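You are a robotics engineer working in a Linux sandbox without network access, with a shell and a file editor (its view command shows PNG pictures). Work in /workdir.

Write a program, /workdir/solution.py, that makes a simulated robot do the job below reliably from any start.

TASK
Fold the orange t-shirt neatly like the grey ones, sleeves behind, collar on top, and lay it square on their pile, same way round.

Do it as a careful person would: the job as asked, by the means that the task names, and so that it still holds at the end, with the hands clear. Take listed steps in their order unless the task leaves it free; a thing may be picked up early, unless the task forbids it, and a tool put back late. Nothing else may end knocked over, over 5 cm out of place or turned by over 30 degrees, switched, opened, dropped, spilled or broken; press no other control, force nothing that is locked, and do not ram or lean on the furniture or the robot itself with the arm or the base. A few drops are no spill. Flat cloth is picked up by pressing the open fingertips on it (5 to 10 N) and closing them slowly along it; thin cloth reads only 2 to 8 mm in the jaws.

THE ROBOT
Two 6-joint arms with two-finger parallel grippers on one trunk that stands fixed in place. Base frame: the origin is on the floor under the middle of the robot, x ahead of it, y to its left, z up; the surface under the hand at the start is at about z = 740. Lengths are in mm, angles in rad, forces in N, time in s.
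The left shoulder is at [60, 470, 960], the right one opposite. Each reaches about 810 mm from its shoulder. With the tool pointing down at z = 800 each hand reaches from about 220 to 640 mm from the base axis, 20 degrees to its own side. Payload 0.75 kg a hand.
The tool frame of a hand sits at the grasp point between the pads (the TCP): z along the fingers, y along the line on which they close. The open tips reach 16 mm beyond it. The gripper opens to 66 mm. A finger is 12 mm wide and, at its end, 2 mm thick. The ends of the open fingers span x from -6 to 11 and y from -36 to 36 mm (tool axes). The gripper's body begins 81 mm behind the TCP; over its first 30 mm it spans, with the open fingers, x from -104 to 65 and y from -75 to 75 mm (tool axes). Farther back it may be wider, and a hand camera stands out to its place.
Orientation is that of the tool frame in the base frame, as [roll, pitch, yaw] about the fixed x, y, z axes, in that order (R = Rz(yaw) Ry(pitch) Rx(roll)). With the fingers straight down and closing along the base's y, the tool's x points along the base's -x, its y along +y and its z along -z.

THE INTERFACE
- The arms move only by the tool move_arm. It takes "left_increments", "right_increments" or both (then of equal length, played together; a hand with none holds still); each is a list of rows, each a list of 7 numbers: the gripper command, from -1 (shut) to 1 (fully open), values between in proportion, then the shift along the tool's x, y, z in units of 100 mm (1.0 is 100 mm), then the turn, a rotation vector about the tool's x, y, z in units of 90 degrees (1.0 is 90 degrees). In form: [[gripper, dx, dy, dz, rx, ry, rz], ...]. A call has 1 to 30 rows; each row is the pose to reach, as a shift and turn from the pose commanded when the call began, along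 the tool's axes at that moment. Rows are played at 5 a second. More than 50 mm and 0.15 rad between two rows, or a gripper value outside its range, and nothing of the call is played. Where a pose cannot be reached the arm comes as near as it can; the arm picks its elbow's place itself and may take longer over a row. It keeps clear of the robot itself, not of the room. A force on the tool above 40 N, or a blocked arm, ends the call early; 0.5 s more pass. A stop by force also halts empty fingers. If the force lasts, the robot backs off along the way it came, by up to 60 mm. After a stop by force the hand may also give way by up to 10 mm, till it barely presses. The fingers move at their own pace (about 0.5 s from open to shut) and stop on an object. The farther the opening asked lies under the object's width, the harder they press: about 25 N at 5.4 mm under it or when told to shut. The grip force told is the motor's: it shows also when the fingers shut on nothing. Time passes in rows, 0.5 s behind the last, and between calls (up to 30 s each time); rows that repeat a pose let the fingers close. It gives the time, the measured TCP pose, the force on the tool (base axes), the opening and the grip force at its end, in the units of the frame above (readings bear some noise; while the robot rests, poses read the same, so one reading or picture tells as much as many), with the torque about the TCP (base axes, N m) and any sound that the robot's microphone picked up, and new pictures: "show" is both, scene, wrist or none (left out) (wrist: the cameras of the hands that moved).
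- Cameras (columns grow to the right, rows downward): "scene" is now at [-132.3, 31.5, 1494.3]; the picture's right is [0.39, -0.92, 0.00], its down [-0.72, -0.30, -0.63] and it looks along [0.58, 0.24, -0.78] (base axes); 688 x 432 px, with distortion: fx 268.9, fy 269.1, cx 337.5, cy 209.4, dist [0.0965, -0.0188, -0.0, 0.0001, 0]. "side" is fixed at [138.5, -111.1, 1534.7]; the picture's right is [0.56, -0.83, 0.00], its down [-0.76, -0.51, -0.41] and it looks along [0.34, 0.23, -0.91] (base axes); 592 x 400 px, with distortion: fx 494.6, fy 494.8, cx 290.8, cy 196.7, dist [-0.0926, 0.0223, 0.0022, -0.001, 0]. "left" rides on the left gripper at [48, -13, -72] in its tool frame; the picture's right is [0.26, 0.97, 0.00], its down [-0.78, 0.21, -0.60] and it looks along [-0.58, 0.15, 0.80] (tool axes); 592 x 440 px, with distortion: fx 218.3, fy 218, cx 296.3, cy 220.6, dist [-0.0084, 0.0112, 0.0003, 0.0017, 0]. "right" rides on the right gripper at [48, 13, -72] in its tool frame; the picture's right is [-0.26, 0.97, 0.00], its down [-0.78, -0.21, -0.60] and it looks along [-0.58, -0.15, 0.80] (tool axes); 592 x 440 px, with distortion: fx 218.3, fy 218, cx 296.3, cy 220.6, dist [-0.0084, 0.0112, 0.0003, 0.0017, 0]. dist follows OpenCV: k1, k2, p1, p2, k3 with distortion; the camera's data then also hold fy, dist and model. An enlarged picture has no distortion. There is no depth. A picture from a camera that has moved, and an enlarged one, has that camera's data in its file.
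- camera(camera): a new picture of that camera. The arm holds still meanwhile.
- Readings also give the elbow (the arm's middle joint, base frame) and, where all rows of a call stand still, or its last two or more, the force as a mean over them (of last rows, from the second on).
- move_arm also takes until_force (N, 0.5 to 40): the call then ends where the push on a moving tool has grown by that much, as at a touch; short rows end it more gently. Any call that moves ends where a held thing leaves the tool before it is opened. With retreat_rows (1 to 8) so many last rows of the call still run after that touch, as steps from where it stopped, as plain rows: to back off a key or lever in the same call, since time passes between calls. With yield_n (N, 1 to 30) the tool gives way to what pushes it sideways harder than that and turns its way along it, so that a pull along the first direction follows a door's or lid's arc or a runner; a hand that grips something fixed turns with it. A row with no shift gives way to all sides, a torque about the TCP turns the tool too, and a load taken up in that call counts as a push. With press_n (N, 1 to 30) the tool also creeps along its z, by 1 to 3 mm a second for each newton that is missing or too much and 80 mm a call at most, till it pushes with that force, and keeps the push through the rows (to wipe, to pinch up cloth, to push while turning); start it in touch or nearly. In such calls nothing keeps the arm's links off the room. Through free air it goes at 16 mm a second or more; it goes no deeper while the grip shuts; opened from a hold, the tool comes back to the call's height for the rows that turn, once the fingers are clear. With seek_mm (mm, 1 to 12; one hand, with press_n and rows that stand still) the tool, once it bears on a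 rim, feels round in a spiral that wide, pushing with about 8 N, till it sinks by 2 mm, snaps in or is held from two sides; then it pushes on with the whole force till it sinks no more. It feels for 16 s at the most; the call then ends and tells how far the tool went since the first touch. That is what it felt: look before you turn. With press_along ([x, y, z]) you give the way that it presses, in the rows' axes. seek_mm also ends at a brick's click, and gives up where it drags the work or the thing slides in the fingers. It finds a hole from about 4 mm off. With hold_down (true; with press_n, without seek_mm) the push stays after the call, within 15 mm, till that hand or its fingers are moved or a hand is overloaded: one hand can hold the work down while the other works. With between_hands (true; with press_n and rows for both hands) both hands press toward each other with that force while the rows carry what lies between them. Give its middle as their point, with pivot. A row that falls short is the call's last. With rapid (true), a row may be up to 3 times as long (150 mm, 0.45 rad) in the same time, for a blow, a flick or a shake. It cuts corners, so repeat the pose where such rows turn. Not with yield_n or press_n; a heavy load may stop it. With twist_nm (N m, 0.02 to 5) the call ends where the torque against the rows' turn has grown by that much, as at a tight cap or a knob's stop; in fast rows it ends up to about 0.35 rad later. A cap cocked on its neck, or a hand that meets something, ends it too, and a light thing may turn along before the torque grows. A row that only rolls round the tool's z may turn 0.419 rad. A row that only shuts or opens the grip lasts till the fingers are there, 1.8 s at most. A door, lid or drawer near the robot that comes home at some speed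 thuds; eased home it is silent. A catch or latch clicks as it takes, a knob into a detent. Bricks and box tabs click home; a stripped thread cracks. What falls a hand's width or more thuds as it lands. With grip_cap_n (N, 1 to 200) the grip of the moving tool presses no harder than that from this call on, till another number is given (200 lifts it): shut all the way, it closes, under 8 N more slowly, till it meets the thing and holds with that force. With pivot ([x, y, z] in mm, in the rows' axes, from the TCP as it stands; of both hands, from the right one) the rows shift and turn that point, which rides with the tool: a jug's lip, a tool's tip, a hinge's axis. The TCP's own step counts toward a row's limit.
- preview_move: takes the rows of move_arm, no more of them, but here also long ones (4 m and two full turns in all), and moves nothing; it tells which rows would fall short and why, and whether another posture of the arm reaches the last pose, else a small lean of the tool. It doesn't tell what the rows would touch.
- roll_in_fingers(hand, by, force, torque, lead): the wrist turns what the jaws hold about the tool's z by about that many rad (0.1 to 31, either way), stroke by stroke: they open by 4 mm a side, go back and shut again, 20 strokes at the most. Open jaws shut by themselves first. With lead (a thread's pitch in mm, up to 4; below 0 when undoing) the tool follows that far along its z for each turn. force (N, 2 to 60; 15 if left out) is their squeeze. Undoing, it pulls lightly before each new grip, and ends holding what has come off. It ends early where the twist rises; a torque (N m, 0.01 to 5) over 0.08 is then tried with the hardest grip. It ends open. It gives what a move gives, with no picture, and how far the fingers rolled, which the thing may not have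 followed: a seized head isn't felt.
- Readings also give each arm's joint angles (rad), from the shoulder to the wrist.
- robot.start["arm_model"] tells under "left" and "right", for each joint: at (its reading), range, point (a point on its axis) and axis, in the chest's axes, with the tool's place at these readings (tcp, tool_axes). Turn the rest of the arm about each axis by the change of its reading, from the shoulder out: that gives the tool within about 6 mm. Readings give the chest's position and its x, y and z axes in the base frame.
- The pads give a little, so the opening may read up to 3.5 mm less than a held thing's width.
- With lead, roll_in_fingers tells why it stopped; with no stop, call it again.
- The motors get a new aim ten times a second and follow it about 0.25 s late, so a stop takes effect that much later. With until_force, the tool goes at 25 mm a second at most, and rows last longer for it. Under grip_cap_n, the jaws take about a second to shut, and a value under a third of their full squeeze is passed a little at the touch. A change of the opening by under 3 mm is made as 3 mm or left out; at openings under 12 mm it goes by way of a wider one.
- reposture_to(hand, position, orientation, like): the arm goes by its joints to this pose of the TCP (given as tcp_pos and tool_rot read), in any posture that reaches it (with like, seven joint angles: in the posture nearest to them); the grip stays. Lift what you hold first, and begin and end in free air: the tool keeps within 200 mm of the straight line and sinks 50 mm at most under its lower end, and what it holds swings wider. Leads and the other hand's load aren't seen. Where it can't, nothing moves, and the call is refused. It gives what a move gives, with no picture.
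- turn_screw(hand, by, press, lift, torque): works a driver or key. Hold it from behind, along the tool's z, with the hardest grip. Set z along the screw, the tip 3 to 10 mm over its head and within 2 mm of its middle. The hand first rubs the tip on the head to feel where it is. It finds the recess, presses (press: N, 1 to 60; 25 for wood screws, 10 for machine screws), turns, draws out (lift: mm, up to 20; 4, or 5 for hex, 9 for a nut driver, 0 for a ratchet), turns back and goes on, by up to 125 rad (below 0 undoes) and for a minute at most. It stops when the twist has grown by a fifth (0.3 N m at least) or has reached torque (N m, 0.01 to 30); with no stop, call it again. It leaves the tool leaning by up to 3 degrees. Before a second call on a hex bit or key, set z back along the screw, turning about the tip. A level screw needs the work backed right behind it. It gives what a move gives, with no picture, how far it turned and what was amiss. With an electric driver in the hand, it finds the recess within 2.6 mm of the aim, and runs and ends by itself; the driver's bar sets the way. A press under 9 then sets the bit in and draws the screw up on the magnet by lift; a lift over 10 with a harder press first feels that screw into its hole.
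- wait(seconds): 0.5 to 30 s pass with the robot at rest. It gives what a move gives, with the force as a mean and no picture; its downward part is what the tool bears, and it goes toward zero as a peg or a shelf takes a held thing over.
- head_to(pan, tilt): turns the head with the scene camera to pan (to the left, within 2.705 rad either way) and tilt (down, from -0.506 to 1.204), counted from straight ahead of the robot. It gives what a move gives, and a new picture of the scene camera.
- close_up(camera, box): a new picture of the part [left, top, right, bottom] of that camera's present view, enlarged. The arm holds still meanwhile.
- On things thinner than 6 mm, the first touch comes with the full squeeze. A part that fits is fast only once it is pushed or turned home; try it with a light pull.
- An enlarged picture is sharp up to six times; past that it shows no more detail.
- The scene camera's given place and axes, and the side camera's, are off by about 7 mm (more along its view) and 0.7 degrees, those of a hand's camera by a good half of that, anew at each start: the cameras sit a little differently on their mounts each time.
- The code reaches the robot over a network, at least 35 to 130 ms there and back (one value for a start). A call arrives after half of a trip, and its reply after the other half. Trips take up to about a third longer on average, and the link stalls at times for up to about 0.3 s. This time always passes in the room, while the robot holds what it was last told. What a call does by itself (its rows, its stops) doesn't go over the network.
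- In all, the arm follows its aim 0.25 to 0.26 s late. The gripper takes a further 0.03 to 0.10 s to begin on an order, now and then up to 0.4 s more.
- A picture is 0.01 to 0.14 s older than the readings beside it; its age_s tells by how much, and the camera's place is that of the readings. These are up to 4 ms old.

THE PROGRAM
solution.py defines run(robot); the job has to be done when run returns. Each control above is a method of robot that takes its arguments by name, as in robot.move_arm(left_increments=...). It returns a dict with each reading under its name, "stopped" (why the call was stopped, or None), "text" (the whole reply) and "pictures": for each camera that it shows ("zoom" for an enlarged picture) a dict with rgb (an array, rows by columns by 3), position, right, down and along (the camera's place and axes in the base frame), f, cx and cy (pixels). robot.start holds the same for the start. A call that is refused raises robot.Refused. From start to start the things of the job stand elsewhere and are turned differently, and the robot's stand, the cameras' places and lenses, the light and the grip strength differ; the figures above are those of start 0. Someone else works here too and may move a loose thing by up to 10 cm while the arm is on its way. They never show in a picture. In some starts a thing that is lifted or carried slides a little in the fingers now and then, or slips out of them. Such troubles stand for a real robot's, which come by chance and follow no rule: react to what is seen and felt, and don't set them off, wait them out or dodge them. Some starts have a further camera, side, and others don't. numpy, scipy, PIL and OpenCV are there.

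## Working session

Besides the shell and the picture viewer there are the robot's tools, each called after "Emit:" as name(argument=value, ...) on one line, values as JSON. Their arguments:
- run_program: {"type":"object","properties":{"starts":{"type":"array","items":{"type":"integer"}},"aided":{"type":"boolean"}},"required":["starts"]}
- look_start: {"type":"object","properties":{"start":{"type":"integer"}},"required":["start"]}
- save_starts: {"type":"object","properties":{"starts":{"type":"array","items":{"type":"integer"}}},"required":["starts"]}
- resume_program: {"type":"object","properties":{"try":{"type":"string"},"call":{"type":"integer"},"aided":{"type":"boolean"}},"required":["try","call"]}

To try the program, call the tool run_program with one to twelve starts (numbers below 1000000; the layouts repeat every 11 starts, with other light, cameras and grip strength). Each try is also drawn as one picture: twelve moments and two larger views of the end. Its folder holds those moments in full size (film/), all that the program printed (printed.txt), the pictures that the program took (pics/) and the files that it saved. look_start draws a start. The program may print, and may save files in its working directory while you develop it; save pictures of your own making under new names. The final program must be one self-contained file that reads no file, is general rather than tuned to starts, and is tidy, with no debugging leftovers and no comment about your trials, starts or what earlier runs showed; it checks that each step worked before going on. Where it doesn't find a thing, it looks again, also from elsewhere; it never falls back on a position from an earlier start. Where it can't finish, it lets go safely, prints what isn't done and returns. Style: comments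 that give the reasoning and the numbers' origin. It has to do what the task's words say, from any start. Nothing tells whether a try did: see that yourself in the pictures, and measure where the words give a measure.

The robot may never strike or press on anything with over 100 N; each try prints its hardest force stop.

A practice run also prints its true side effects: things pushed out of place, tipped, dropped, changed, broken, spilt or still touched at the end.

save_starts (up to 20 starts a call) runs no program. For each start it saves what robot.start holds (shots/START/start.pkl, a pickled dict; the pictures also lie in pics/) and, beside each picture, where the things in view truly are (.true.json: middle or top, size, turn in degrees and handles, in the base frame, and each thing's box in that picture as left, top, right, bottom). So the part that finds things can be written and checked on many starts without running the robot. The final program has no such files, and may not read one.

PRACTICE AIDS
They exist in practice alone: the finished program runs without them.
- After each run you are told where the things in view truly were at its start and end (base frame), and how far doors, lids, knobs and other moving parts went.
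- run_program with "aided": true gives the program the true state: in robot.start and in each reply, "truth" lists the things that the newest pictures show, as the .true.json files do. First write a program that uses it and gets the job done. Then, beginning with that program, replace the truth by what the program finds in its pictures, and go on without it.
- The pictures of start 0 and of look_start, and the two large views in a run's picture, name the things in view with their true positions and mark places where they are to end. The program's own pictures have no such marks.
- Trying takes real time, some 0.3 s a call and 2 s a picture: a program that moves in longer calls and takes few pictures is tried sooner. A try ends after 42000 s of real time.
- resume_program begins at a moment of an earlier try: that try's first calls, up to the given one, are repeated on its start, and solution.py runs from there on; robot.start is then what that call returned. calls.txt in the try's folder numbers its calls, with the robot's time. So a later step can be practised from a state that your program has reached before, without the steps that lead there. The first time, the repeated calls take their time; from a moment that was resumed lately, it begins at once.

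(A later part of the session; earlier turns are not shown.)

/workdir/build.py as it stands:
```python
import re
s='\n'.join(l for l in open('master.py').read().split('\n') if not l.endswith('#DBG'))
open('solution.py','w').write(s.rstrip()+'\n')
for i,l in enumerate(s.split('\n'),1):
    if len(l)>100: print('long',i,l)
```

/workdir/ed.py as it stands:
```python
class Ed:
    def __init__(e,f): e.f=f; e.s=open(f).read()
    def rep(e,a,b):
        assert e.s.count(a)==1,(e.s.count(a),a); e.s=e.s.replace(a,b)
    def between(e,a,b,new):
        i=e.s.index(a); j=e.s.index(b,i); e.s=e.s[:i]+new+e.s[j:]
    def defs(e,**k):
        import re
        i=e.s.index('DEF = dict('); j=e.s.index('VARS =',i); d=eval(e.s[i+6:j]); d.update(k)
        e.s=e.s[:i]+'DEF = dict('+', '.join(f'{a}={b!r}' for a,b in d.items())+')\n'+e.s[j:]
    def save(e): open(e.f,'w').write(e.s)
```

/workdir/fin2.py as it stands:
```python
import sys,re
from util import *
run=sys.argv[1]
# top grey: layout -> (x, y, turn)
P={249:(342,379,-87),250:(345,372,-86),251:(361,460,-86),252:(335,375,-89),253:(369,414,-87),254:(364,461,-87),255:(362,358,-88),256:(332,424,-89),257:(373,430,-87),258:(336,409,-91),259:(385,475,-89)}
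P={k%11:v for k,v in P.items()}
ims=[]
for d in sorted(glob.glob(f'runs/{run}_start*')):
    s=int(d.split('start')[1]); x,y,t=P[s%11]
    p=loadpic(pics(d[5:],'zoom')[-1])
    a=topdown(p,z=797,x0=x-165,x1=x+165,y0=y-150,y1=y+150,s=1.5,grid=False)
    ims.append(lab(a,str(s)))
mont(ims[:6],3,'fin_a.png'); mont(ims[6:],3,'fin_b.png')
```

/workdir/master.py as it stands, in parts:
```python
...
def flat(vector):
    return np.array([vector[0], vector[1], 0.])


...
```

View /workdir/tmp.png

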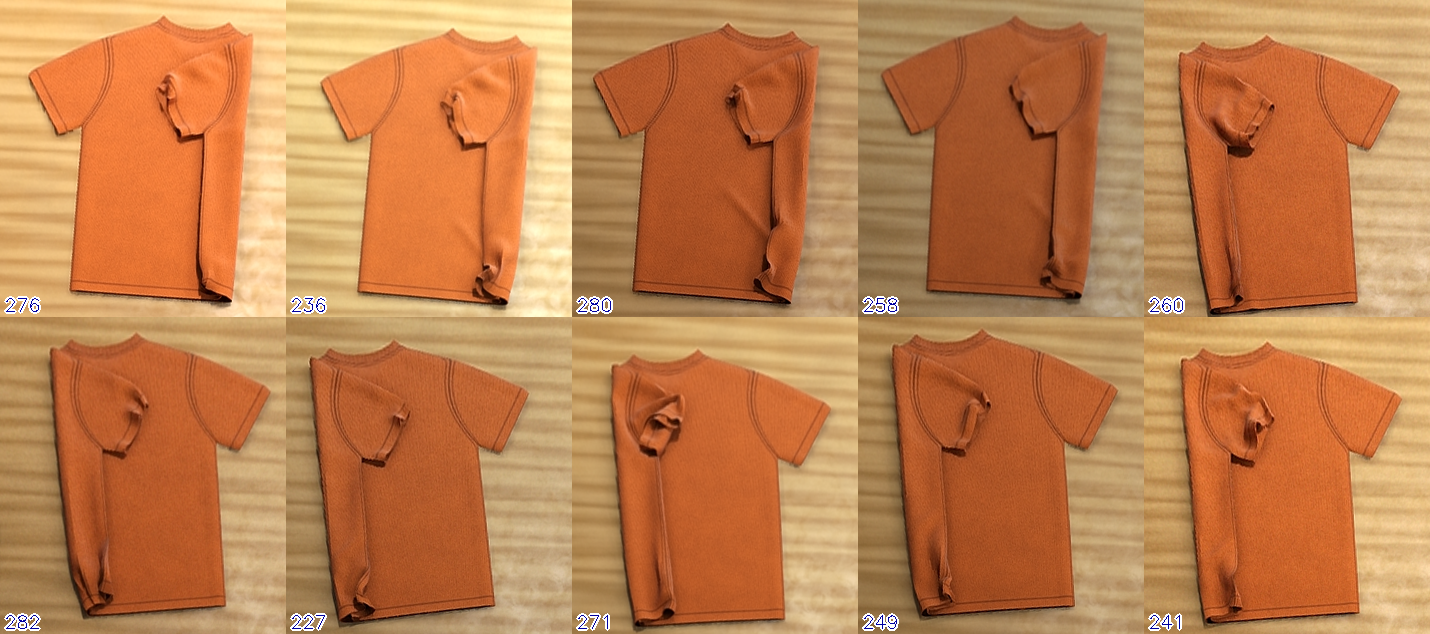

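```bash
cd /workdir && cp master.py master_055.py && python3 build.py && cp solution.py soltest.py && timeout 400 python3 fake7.py soltest 194,198 2>&1 | tail -4; diff solution_052.py solution.py; grep -n "STOP\|note(\|DBG\|open(" solution.py; python3 -m pyflakes solution.py 2>&1 | head
```

```text
Done. The folded shirt lies on the pile: 226 x 184 mm, turned by 2 degrees, within 8 mm of the edges of the pile, 0 mm sticking out.
194 189 []
Done. The folded shirt lies on the pile: 226 x 184 mm, turned by 2 degrees, within 8 mm of the edges of the pile, 0 mm sticking out.
198 188 []
387,388c387,391
<     def offset(self, hand, point, height, otherwise):
<         """How far the cloth around a point lies from where the head camera put it, for this hand.
---
>     def hand_picture(self, hand):
>         return self.robot.camera(camera=hand)['pictures'][hand]
> 
>     def offset(self, pic, point, height, otherwise):
>         """How far a hand's picture shows the cloth around a point from where the head put it.
392d394
<         pic = self.robot.camera(camera=hand)['pictures'][hand]
580,581c582,583
<     def touch(self, offsets, thick, force):
<         """From hovering, press on the cloth, each hand shifted by its offset."""
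---
>     def touch(self, offsets, turns, thick, force):
>         """From hovering, press on the cloth, each hand shifted by its offset and maybe turned."""
588,589c590,593
<         anew = {hand: [Way(arms.at(hand) + up(30)), Way(point + up(40), rows=2), Way(point, rows=2)]
<                 for hand, point in above.items() if np.linalg.norm(flat(point - arms.at(hand))) > 6}
---
>         anew = {hand: [Way(arms.at(hand) + up(30)), Way(point + up(40), turns.get(hand), rows=2),
>                        Way(point, rows=2)]
>                 for hand, point in above.items()
>                 if hand in turns or np.linalg.norm(flat(point - arms.at(hand))) > 6}
597c601,621
<         self.touch({hand: np.zeros(3) for hand in spots}, thick, force)
---
>         self.touch({hand: np.zeros(3) for hand in spots}, {}, thick, force)
> 
>     def look_down_on(self, spots):
>         """From 120 over the spots, each hand's picture and the height that it was taken at."""
>         arms = self.arms
>         arms.move({hand: [Way(spot.point + up(120), spot.turn, spot.opening), Way()]
>                    for hand, spot in spots.items()})
>         return {hand: (self.eyes.hand_picture(hand), arms.measured(hand)[0][2]) for hand in spots}
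> 
>     def level(self, hand, spot, offset, high_pic, high):
>         """For a hovering hand: the turn in which it is truly level, and its offset on the table.
> 
>         A hand stands 2 to 6 degrees off its reading. Its camera shares this error, so the cloth
>         seems to shift as the hand comes down.
>         """
>         low = self.arms.measured(hand)[0][2]
>         pic = dict(high_pic, position=np.array(high_pic['position']) - offset)
>         slope = self.eyes.offset(pic, spot.point, 2, np.zeros(3)) / (high - low)
>         closing = heading_of(spot.turn.apply([0, 1, 0]))
>         roll = np.clip(np.degrees(slope @ unit(closing)), -7, 7)
>         return tilted(spot.turn, roll, closing), offset - slope * (low - TABLE)
608c632
<             offset = eyes.offset(hand, spots[hand].point, height, offsets[hand])
---
>             offset = eyes.offset(eyes.hand_picture(hand), spots[hand].point, height, offsets[hand])
616a641,642
>         # The open shirt's edge is only 2 high; a finger of a hand that is not level passes over it.
>         high, turns = {} if thick else self.look_down_on(spots), {}
620c646,648
<         self.touch(offsets, thick, force)
---
>             if high:
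>                 turns[hand], offsets[hand] = self.level(hand, spot, offsets[hand], *high[hand])
>         self.touch(offsets, turns, thick, force)
645c673
<             # the arm's few degrees of error may have lifted it over the edge.
---
>             # it may have passed over the edge.
660,662c688,692
<                 wide = spots[hand].opening
<                 inner = arms.measured(hand)[0] - grip.out * half_gap[hand] - offsets[hand]
<                 taken[hand] = flat(inner) + up(grip.edge[2]), offsets[hand]
---
>                 wide, tips = spots[hand].opening, arms.measured(hand)[0]
>                 inner = tips - grip.out * half_gap[hand] - offsets[hand]
>                 # On the open shirt the touch also tells by how much the arm reads too high.
>                 error = 0 if thick else np.clip(tips[2] - lowest(grip.turn, wide) - TABLE, -5, 8)
>                 taken[hand] = flat(inner) + up(grip.edge[2]), offsets[hand] + up(error)
835,837c865,868
<         # Each corner is let go just over the layers under it, and its finger is drawn out inward.
<         # The hem hand leans inward to lay its corner flat.
<         height = {hem: 24, cuff: 17 if side == self.first else 23}
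---
>         # Each corner is let go just over the layers under it, and its finger is drawn out inward;
>         # any lower, and it would drag the flap. The cuff hand then leans twice as much as it did at
>         # the touch, which doubles its error in height. The hem hand leans to lay its corner flat.
>         height = {hem: 24, cuff: (16 if side == self.first else 22) + held[cuff][1][2]}
python3.13: No module named pyflakes
```

```bash
cd /workdir && python3 - <<'E'
from ed import Ed
e=Ed('master.py')
e.rep('''        # any lower, and it would drag the flap. The cuff hand then leans twice as much as it did at
        # the touch, which doubles its error in height. The hem hand leans to lay its corner flat.
''','''        # any lower, and it would drag the flap. The cuff hand then leans almost twice as much as at
        # the touch, which doubles its error in height. The hem hand leans to lay its corner flat.
''')
e.save()
E
python3 build.py && cp solution.py soltest.py && cp solution.py solution_055.py && timeout 300 python3 fake7.py soltest 194 2>&1 | tail -2
```

```text
Done. The folded shirt lies on the pile: 226 x 184 mm, turned by 2 degrees, within 8 mm of the edges of the pile, 0 mm sticking out.
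194 189 []
```

Emit:
run_program(starts=[284,285,286,287,288,289,290,291,292,293,294,295], aided=false)

```text
start 284: the program ran to its end; ended at 196 s after 118 calls; force stops 0; side effects: none; picture: runs/055_start284/film.png
truly, at the start (base frame, mm): orange t-shirt middle [486.0, 80.0, 742.0], its own corners (two of the hem, then the upper outer ends) [[262.0, -96.0, 742.0], [247.0, 237.0, 742.0], [590.0, 338.0, 743.0], [612.0, -167.0, 743.0]], the middle of its top edge [689.0, 89.0, 742.0], 100% lying open; folded grey t-shirt middle [361.0, 460.0, 771.0], turned -86.0 degrees; folded grey t-shirt middle [374.0, 466.0, 750.0], turned -89.0 degrees
truly, at the end (base frame, mm): orange t-shirt middle [350.0, 462.0, 793.0], its own corners (two of the hem, then the upper outer ends) [[437.0, 498.0, 797.0], [432.0, 442.0, 793.0], [373.0, 486.0, 786.0], [387.0, 421.0, 795.0]], the middle of its top edge [453.0, 474.0, 785.0], 27% lying open; folded grey t-shirt middle [361.0, 460.0, 771.0], turned -86.0 degrees; folded grey t-shirt middle [374.0, 466.0, 750.0], turned -89.0 degrees
Done. The folded shirt lies on the pile: 217 x 186 mm, turned by -0 degrees, within 11 mm of the edges of the pile, 3 mm sticking out.

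start 285: the program ran to its end; ended at 212 s after 123 calls; force stops 0; side effects: none; picture: runs/055_start285/film.png
truly, at the start (base frame, mm): orange t-shirt middle [440.0, -12.0, 742.0], its own corners (two of the hem, then the upper outer ends) [[205.0, -174.0, 742.0], [212.0, 159.0, 742.0], [560.0, 238.0, 743.0], [550.0, -267.0, 743.0]], the middle of its top edge [643.0, -16.0, 742.0], 100% lying open; folded grey t-shirt middle [335.0, 375.0, 771.0], turned -89.0 degrees; folded grey t-shirt middle [345.0, 379.0, 750.0], turned -91.0 degrees
truly, at the end (base frame, mm): orange t-shirt middle [330.0, 370.0, 793.0], its own corners (two of the hem, then the upper outer ends) [[413.0, 417.0, 793.0], [396.0, 312.0, 795.0], [375.0, 402.0, 793.0], [387.0, 342.0, 790.0]], the middle of its top edge [440.0, 374.0, 783.0], 29% lying open; folded grey t-shirt middle [335.0, 375.0, 771.0], turned -89.0 degrees; folded grey t-shirt middle [345.0, 379.0, 750.0], turned -91.0 degrees
Done. The folded shirt lies on the pile: 216 x 205 mm, turned by -3 degrees, within 19 mm of the edges of the pile, 4 mm sticking out.

start 286: the program ran to its end; ended at 208 s after 118 calls; force stops 0; side effects: none; picture: runs/055_start286/film.png
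truly, at the start (base frame, mm): orange t-shirt middle [443.0, 36.0, 742.0], its own corners (two of the hem, then the upper outer ends) [[205.0, -121.0, 742.0], [218.0, 211.0, 742.0], [568.0, 283.0, 743.0], [548.0, -221.0, 743.0]], the middle of its top edge [646.0, 28.0, 742.0], 100% lying open; folded grey t-shirt middle [369.0, 414.0, 771.0], turned -87.0 degrees; folded grey t-shirt middle [380.0, 419.0, 750.0], turned -90.0 degrees
truly, at the end (base frame, mm): orange t-shirt middle [360.0, 412.0, 793.0], its own corners (two of the hem, then the upper outer ends) [[447.0, 481.0, 793.0], [437.0, 394.0, 789.0], [393.0, 426.0, 790.0], [381.0, 404.0, 792.0]], the middle of its top edge [465.0, 424.0, 784.0], 29% lying open; folded grey t-shirt middle [369.0, 414.0, 771.0], turned -87.0 degrees; folded grey t-shirt middle [380.0, 419.0, 750.0], turned -90.0 degrees
Done. The folded shirt lies on the pile: 224 x 200 mm, turned by 1 degrees, within 11 mm of the edges of the pile, 6 mm sticking out.

start 287: the program ran to its end; ended at 205 s after 117 calls; force stops 0; side effects: none; picture: runs/055_start287/film.png
truly, at the start (base frame, mm): orange t-shirt middle [436.0, 63.0, 742.0], its own corners (two of the hem, then the upper outer ends) [[223.0, -126.0, 742.0], [189.0, 205.0, 742.0], [525.0, 325.0, 743.0], [576.0, -177.0, 743.0]], the middle of its top edge [638.0, 83.0, 742.0], 100% lying open; folded grey t-shirt middle [364.0, 461.0, 771.0], turned -87.0 degrees; folded grey t-shirt middle [375.0, 467.0, 750.0], turned -90.0 degrees
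truly, at the end (base frame, mm): orange t-shirt middle [357.0, 462.0, 793.0], its own corners (two of the hem, then the upper outer ends) [[427.0, 498.0, 790.0], [445.0, 448.0, 793.0], [394.0, 503.0, 791.0], [401.0, 440.0, 795.0]], the middle of its top edge [466.0, 465.0, 783.0], 29% lying open; folded grey t-shirt middle [364.0, 461.0, 771.0], turned -87.0 degrees; folded grey t-shirt middle [375.0, 467.0, 750.0], turned -90.0 degrees
Done. The folded shirt lies on the pile: 224 x 200 mm, turned by 3 degrees, within 13 mm of the edges of the pile, 4 mm sticking out.

start 288: the program ran to its end; ended at 253 s after 146 calls; force stops 1, the hardest at 47 N; side effects: none; picture: runs/055_start288/film.png
truly, at the start (base frame, mm): orange t-shirt middle [445.0, -39.0, 742.0], its own corners (two of the hem, then the upper outer ends) [[223.0, -219.0, 742.0], [205.0, 114.0, 742.0], [546.0, 219.0, 743.0], [574.0, -285.0, 743.0]], the middle of its top edge [648.0, -28.0, 742.0], 100% lying open; folded grey t-shirt middle [362.0, 358.0, 771.0], turned -88.0 degrees; folded grey t-shirt middle [373.0, 363.0, 750.0], turned -90.0 degrees
truly, at the end (base frame, mm): orange t-shirt middle [338.0, 344.0, 793.0], its own corners (two of the hem, then the upper outer ends) [[423.0, 374.0, 794.0], [419.0, 311.0, 796.0], [365.0, 366.0, 787.0], [319.0, 418.0, 792.0]], the middle of its top edge [445.0, 339.0, 784.0], 28% lying open; folded grey t-shirt middle [362.0, 358.0, 771.0], turned -88.0 degrees; folded grey t-shirt middle [373.0, 363.0, 750.0], turned -90.0 degrees
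While trying to fold the collar end over: stopped in row 4 (left hand): the force on the tool passed its limit at 47 N (the readings are from after the stop); the commanded pose is now the measured one.
Done. The folded shirt lies on the pile: 224 x 201 mm, turned by -2 degrees, within 25 mm of the edges of the pile, 2 mm sticking out.

start 289: the program ran to its end; ended at 193 s after 122 calls; force stops 0; side effects: none; picture: runs/055_start289/film.png
truly, at the start (base frame, mm): orange t-shirt middle [428.0, 32.0, 742.0], its own corners (two of the hem, then the upper outer ends) [[190.0, -125.0, 742.0], [204.0, 208.0, 742.0], [554.0, 279.0, 743.0], [532.0, -225.0, 743.0]], the middle of its top edge [631.0, 23.0, 742.0], 100% lying open; folded grey t-shirt middle [332.0, 424.0, 771.0], turned -89.0 degrees; folded grey t-shirt middle [342.0, 427.0, 750.0], turned -92.0 degrees
truly, at the end (base frame, mm): orange t-shirt middle [319.0, 411.0, 792.0], its own corners (two of the hem, then the upper outer ends) [[399.0, 461.0, 790.0], [391.0, 381.0, 790.0], [362.0, 430.0, 789.0], [357.0, 374.0, 795.0]], the middle of its top edge [427.0, 422.0, 783.0], 30% lying open; folded grey t-shirt middle [332.0, 424.0, 771.0], turned -89.0 degrees; folded grey t-shirt middle [342.0, 427.0, 750.0], turned -92.0 degrees
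Done. The folded shirt lies on the pile: 219 x 202 mm, turned by -1 degrees, within 22 mm of the edges of the pile, 5 mm sticking out.

start 290: the program ran to its end; ended at 192 s after 118 calls; force stops 0; side effects: none; picture: runs/055_start290/film.png
truly, at the start (base frame, mm): orange t-shirt middle [418.0, 38.0, 742.0], its own corners (two of the hem, then the upper outer ends) [[190.0, -133.0, 742.0], [183.0, 200.0, 742.0], [528.0, 293.0, 743.0], [538.0, -212.0, 743.0]], the middle of its top edge [621.0, 42.0, 742.0], 100% lying open; folded grey t-shirt middle [373.0, 429.0, 771.0], turned -87.0 degrees; folded grey t-shirt middle [384.0, 435.0, 750.0], turned -90.0 degrees
truly, at the end (base frame, mm): orange t-shirt middle [364.0, 427.0, 793.0], its own corners (two of the hem, then the upper outer ends) [[446.0, 467.0, 797.0], [452.0, 414.0, 791.0], [406.0, 457.0, 786.0], [401.0, 398.0, 794.0]], the middle of its top edge [467.0, 439.0, 789.0], 27% lying open; folded grey t-shirt middle [373.0, 429.0, 771.0], turned -87.0 degrees; folded grey t-shirt middle [384.0, 435.0, 750.0], turned -90.0 degrees
Done. The folded shirt lies on the pile: 227 x 198 mm, turned by -4 degrees, within 14 mm of the edges of the pile, 6 mm sticking out.

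start 291: the program ran to its end; ended at 197 s after 123 calls; force stops 0; side effects: none; picture: runs/055_start291/film.png
truly, at the start (base frame, mm): orange t-shirt middle [428.0, 31.0, 742.0], its own corners (two of the hem, then the upper outer ends) [[187.0, -121.0, 742.0], [208.0, 211.0, 742.0], [558.0, 275.0, 743.0], [527.0, -228.0, 743.0]], the middle of its top edge [631.0, 18.0, 742.0], 100% lying open; folded grey t-shirt middle [336.0, 409.0, 771.0], turned -91.0 degrees; folded grey t-shirt middle [346.0, 410.0, 750.0], turned -94.0 degrees
truly, at the end (base frame, mm): orange t-shirt middle [334.0, 402.0, 793.0], its own corners (two of the hem, then the upper outer ends) [[416.0, 433.0, 789.0], [416.0, 369.0, 790.0], [367.0, 441.0, 790.0], [362.0, 353.0, 795.0]], the middle of its top edge [443.0, 412.0, 783.0], 28% lying open; folded grey t-shirt middle [336.0, 409.0, 771.0], turned -91.0 degrees; folded grey t-shirt middle [346.0, 410.0, 750.0], turned -94.0 degrees
Done. The folded shirt lies on the pile: 221 x 191 mm, turned by 2 degrees, within 17 mm of the edges of the pile, 6 mm sticking out.

start 292: the program ran to its end; ended at 191 s after 116 calls; force stops 0; side effects: none; picture: runs/055_start292/film.png
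truly, at the start (base frame, mm): orange t-shirt middle [444.0, 75.0, 742.0], its own corners (two of the hem, then the upper outer ends) [[204.0, -80.0, 742.0], [221.0, 253.0, 742.0], [571.0, 321.0, 743.0], [546.0, -183.0, 743.0]], the middle of its top edge [647.0, 65.0, 742.0], 100% lying open; folded grey t-shirt middle [385.0, 475.0, 771.0], turned -89.0 degrees; folded grey t-shirt middle [395.0, 480.0, 750.0], turned -91.0 degrees
truly, at the end (base frame, mm): orange t-shirt middle [369.0, 479.0, 793.0], its own corners (two of the hem, then the upper outer ends) [[439.0, 514.0, 790.0], [447.0, 461.0, 791.0], [412.0, 497.0, 793.0], [413.0, 446.0, 795.0]], the middle of its top edge [478.0, 477.0, 783.0], 28% lying open; folded grey t-shirt middle [385.0, 475.0, 771.0], turned -89.0 degrees; folded grey t-shirt middle [395.0, 480.0, 750.0], turned -91.0 degrees
Done. The folded shirt lies on the pile: 226 x 195 mm, turned by 4 degrees, within 12 mm of the edges of the pile, 14 mm sticking out.

start 293: the program ran to its end; ended at 205 s after 127 calls; force stops 0; side effects: none; picture: runs/055_start293/film.png
truly, at the start (base frame, mm): orange t-shirt middle [418.0, -24.0, 742.0], its own corners (two of the hem, then the upper outer ends) [[184.0, -187.0, 742.0], [189.0, 146.0, 742.0], [537.0, 226.0, 743.0], [529.0, -278.0, 743.0]], the middle of its top edge [621.0, -27.0, 742.0], 100% lying open; folded grey t-shirt middle [342.0, 379.0, 771.0], turned -87.0 degrees; folded grey t-shirt middle [353.0, 384.0, 750.0], turned -90.0 degrees
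truly, at the end (base frame, mm): orange t-shirt middle [336.0, 375.0, 792.0], its own corners (two of the hem, then the upper outer ends) [[425.0, 424.0, 791.0], [420.0, 349.0, 790.0], [357.0, 410.0, 793.0], [365.0, 327.0, 790.0]], the middle of its top edge [445.0, 381.0, 784.0], 28% lying open; folded grey t-shirt middle [342.0, 379.0, 771.0], turned -87.0 degrees; folded grey t-shirt middle [353.0, 384.0, 750.0], turned -90.0 degrees
Done. The folded shirt lies on the pile: 217 x 186 mm, turned by -1 degrees, within 13 mm of the edges of the pile, 7 mm sticking out.

start 294: the program ran to its end; ended at 207 s after 125 calls; force stops 0; side effects: none; picture: runs/055_start294/film.png
truly, at the start (base frame, mm): orange t-shirt middle [455.0, -37.0, 742.0], its own corners (two of the hem, then the upper outer ends) [[222.0, -202.0, 742.0], [225.0, 131.0, 742.0], [572.0, 214.0, 743.0], [568.0, -290.0, 743.0]], the middle of its top edge [658.0, -38.0, 742.0], 100% lying open; folded grey t-shirt middle [345.0, 372.0, 771.0], turned -86.0 degrees; folded grey t-shirt middle [357.0, 378.0, 750.0], turned -89.0 degrees
truly, at the end (base frame, mm): orange t-shirt middle [335.0, 364.0, 793.0], its own corners (two of the hem, then the upper outer ends) [[425.0, 403.0, 791.0], [431.0, 337.0, 791.0], [361.0, 413.0, 795.0], [340.0, 374.0, 786.0]], the middle of its top edge [437.0, 380.0, 790.0], 26% lying open; folded grey t-shirt middle [345.0, 372.0, 771.0], turned -86.0 degrees; folded grey t-shirt middle [357.0, 378.0, 750.0], turned -89.0 degrees
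Done. The folded shirt lies on the pile: 219 x 193 mm, turned by 0 degrees, within 10 mm of the edges of the pile, 4 mm sticking out.

start 295: the program ran to its end; ended at 198 s after 118 calls; force stops 0; side effects: none; picture: runs/055_start295/film.png
truly, at the start (base frame, mm): orange t-shirt middle [486.0, 80.0, 742.0], its own corners (two of the hem, then the upper outer ends) [[262.0, -96.0, 742.0], [248.0, 236.0, 742.0], [590.0, 337.0, 743.0], [612.0, -167.0, 743.0]], the middle of its top edge [689.0, 89.0, 742.0], 100% lying open; folded grey t-shirt middle [361.0, 460.0, 771.0], turned -86.0 degrees; folded grey t-shirt middle [374.0, 466.0, 750.0], turned -89.0 degrees
truly, at the end (base frame, mm): orange t-shirt middle [351.0, 456.0, 793.0], its own corners (two of the hem, then the upper outer ends) [[434.0, 507.0, 791.0], [431.0, 440.0, 790.0], [382.0, 505.0, 791.0], [380.0, 417.0, 795.0]], the middle of its top edge [460.0, 466.0, 783.0], 27% lying open; folded grey t-shirt middle [361.0, 460.0, 771.0], turned -86.0 degrees; folded grey t-shirt middle [374.0, 466.0, 750.0], turned -89.0 degrees
Done. The folded shirt lies on the pile: 222 x 185 mm, turned by 3 degrees, within 16 mm of the edges of the pile, 3 mm sticking out.
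```

```bash
cd /workdir; ls; cmp solution.py solution_055.py && echo same; python3 fin2.py 055; ls runs | grep 055
```

```text
__pycache__
build.py
col.py
col2.py
cw.py
dev.py
disp.py
e.py
e1.py
e2.py
e3.py
ear.py
ed.py
exp.py
exp050.py
fake.py
fake3.py
fake4.py
fake5.py
fake6.py
fake7.py
fin.py
fin2.py
fin_a.png
fin_b.png
folds.py
fv.py
hm.py
hv.py
insp.py
lib0.py
lif.py
log.txt
m1.py
m2.py
m3.py
m4.py
m5.py
m6.py
m7.py
m_032.py
master.py
master_034.py
master_046.py
master_047.py
master_051.py
master_051b.py
master_052.py
master_053.py
master_055.py
mkres.py
pics
pin.py
r53.py
res.py
retry.py
rim.py
roll.py
rot.py
runs
rv.py
seq.py
seq_a.png
seq_b.png
setv.py
shots
sides.py
slv.py
soltest.py
solution.py
solution_047.py
solution_052.py
solution_055.py
st.py
start0
strips.py
strips2.py
t.py
t1.py
t2.py
t3.py
t4.py
t5.py
tip.py
tip2.py
tip3.py
tip4.py
tmp
tmp.png
tops.py
util.py
v.png
v.py
v2.png
v2.py
v3.py
v4.py
v5.py
v6.py
v6_019.py
v6_020.py
v7.py
wid.py
wreg.py
x1.py
x2.py
x9.py
same
055_start284
055_start285
055_start286
055_start287
055_start288
055_start289
055_start290
055_start291
055_start292
055_start293
055_start294
055_start295
```

View /workdir/fin_a.png

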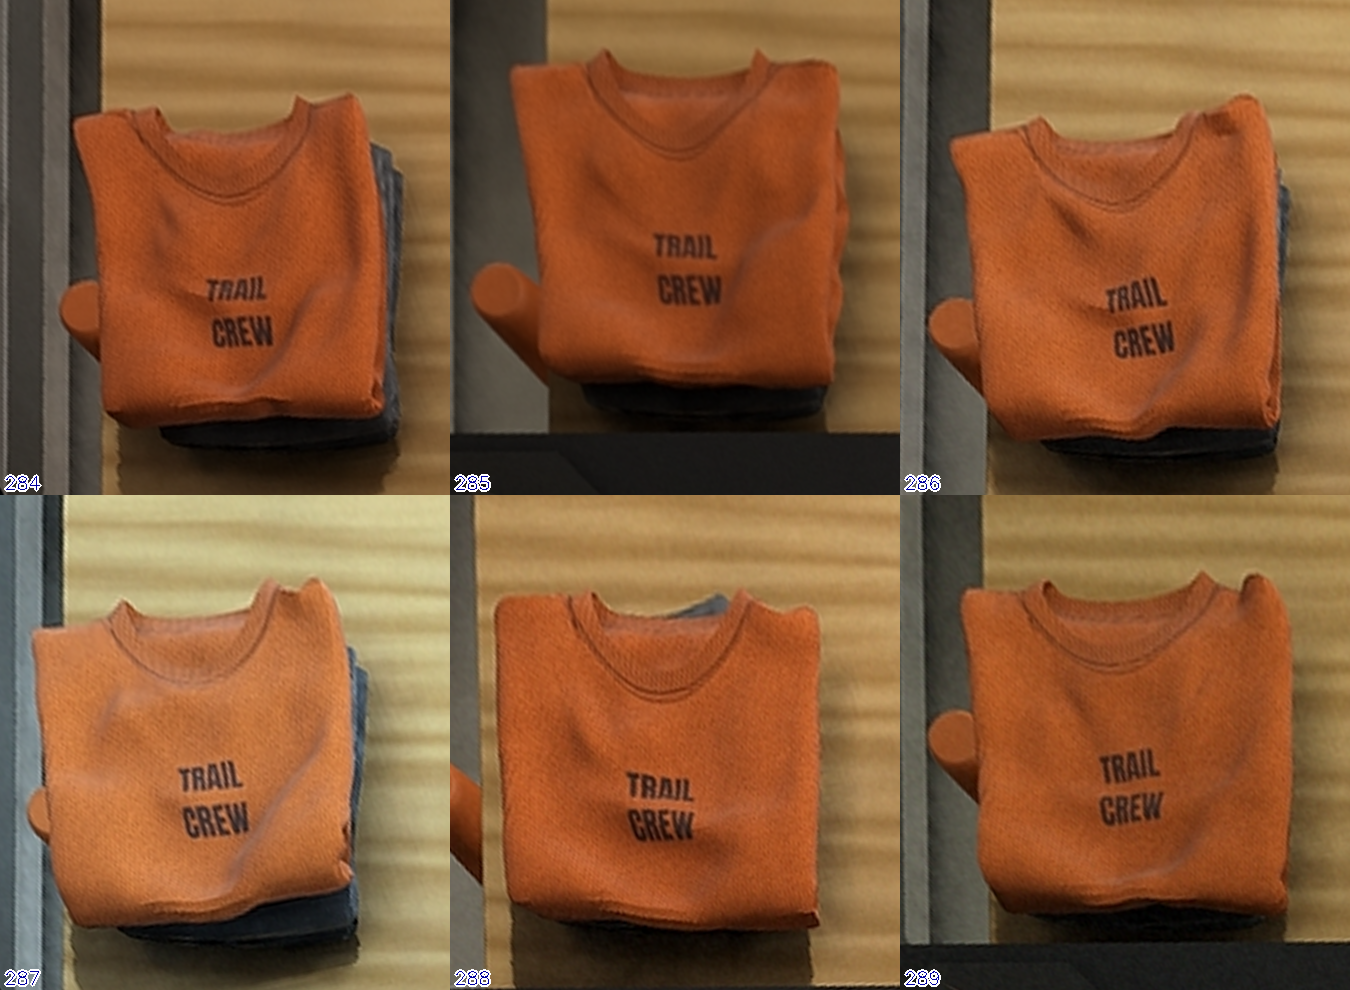

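View /workdir/fin_b.png

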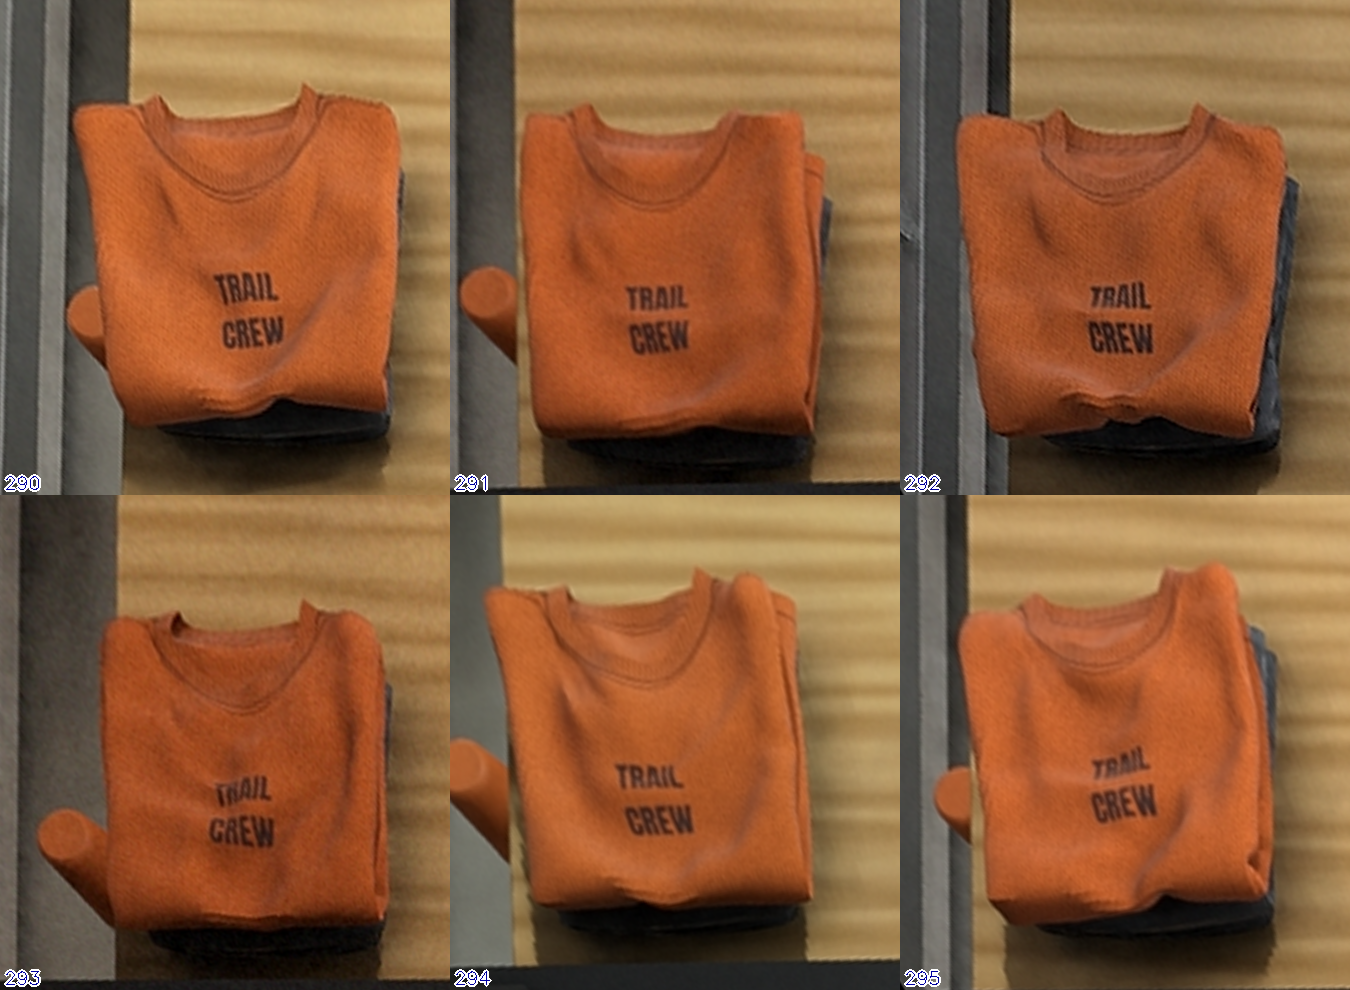

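```bash
cd /workdir; cat fin2.py; ls runs/055_start288 runs/055_start288/film; cat runs/055_start288/printed.txt; cat runs/055_start288/calls.txt | cut -c1-220 | head -150
```

```text
import sys,re
from util import *
run=sys.argv[1]
# top grey: layout -> (x, y, turn)
P={249:(342,379,-87),250:(345,372,-86),251:(361,460,-86),252:(335,375,-89),253:(369,414,-87),254:(364,461,-87),255:(362,358,-88),256:(332,424,-89),257:(373,430,-87),258:(336,409,-91),259:(385,475,-89)}
P={k%11:v for k,v in P.items()}
ims=[]
for d in sorted(glob.glob(f'runs/{run}_start*')):
    s=int(d.split('start')[1]); x,y,t=P[s%11]
    p=loadpic(pics(d[5:],'zoom')[-1])
    a=topdown(p,z=797,x0=x-165,x1=x+165,y0=y-150,y1=y+150,s=1.5,grid=False)
    ims.append(lab(a,str(s)))
mont(ims[:6],3,'fin_a.png'); mont(ims[6:],3,'fin_b.png')
runs/055_start288:
calls.txt
film
film.png
pics
printed.txt
solution.py

runs/055_start288/film:
00_0s.png
01_14s.png
02_26s.png
03_53s.png
04_72s.png
05_93s.png
06_105s.png
07_130s.png
08_155s.png
09_184s.png
10_207s.png
11_253s.png
While trying to fold the collar end over: stopped in row 4 (left hand): the force on the tool passed its limit at 47 N (the readings are from after the stop); the commanded pose is now the measured one.
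Done. The folded shirt lies on the pile: 224 x 201 mm, turned by -2 degrees, within 25 mm of the edges of the pile, 2 mm sticking out.
1 1.3 s head_to
2 3.5 s move_arm
3 3.5 s close_up
4 4.0 s close_up
5 7.8 s move_arm
6 7.8 s close_up
7 10.0 s move_arm
8 11.7 s move_arm
9 14.4 s move_arm
10 16.2 s move_arm
11 19.3 s move_arm
12 19.3 s close_up
13 19.7 s close_up
14 23.9 s move_arm
15 23.9 s camera
16 23.9 s camera
17 25.5 s move_arm
18 25.6 s close_up
19 25.9 s camera
20 25.9 s camera
21 27.5 s move_arm
22 29.1 s move_arm
23 29.1 s camera
24 29.1 s camera
25 32.1 s move_arm
26 34.1 s move_arm
27 37.1 s move_arm
28 45.9 s move_arm
29 49.0 s move_arm
30 49.0 s close_up
31 49.4 s close_up
32 53.4 s move_arm
33 53.4 s camera
34 53.5 s camera
35 55.1 s move_arm
36 55.2 s close_up
37 55.5 s camera
38 55.5 s camera
39 57.1 s move_arm
40 58.7 s move_arm
41 59.8 s move_arm
42 59.9 s camera
43 59.9 s camera
44 62.9 s move_arm
45 65.2 s move_arm
46 68.2 s move_arm
47 72.2 s move_arm
48 75.3 s move_arm
49 75.4 s close_up
50 75.7 s close_up
51 80.4 s move_arm
52 80.5 s close_up
53 82.3 s move_arm
54 83.4 s move_arm
55 84.6 s move_arm
56 86.7 s move_arm
57 87.9 s move_arm
58 89.0 s move_arm
59 90.8 s move_arm
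60 92.5 s move_arm
61 94.9 s move_arm
62 96.0 s move_arm
63 98.6 s move_arm
64 99.8 s move_arm
65 100.9 s move_arm
66 103.5 s move_arm
67 105.0 s move_arm
68 109.2 s move_arm
69 109.2 s close_up
70 109.4 s close_up
71 113.8 s move_arm
72 113.8 s close_up
73 114.1 s camera
74 114.2 s camera
75 115.8 s move_arm
76 117.4 s move_arm
77 118.6 s move_arm
78 118.6 s camera
79 118.7 s camera
80 120.0 s move_arm
81 121.2 s move_arm
82 122.6 s move_arm
83 125.8 s move_arm
84 125.8 s close_up
85 130.1 s move_arm
86 130.1 s close_up
87 130.5 s camera
88 130.6 s camera
89 132.2 s move_arm
90 133.7 s move_arm
91 135.4 s move_arm
92 136.5 s move_arm
93 136.6 s camera
94 136.6 s camera
95 138.2 s move_arm
96 139.8 s move_arm
97 140.9 s move_arm
98 142.1 s move_arm
99 143.2 s move_arm
100 144.4 s move_arm
101 144.4 s camera
102 147.4 s move_arm
103 150.0 s move_arm
104 151.3 s move_arm
105 151.4 s close_up
106 155.3 s move_arm
107 162.7 s move_arm
108 163.5 s move_arm
109 165.0 s move_arm
110 168.6 s move_arm
111 168.6 s close_up
112 168.9 s close_up
113 173.1 s move_arm
114 173.1 s close_up
115 174.8 s move_arm
116 176.0 s move_arm
117 179.7 s move_arm
118 184.1 s move_arm
119 185.4 s move_arm
120 187.6 s move_arm
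121 187.6 s close_up
122 191.7 s move_arm
123 191.8 s close_up
124 193.3 s move_arm
125 193.3 s close_up
126 193.7 s camera
127 195.3 s move_arm
128 196.4 s move_arm
129 196.4 s camera
130 199.4 s move_arm
131 202.2 s move_arm
132 202.2 s close_up
133 206.9 s move_arm
134 209.7 s move_arm
135 212.4 s move_arm
136 212.5 s close_up
137 215.7 s move_arm
138 237.4 s move_arm
139 239.4 s move_arm
140 242.7 s move_arm
141 244.7 s move_arm
142 247.0 s move_arm
143 249.2 s move_arm
144 251.5 s move_arm
145 253.1 s move_arm
146 253.1 s close_up
```

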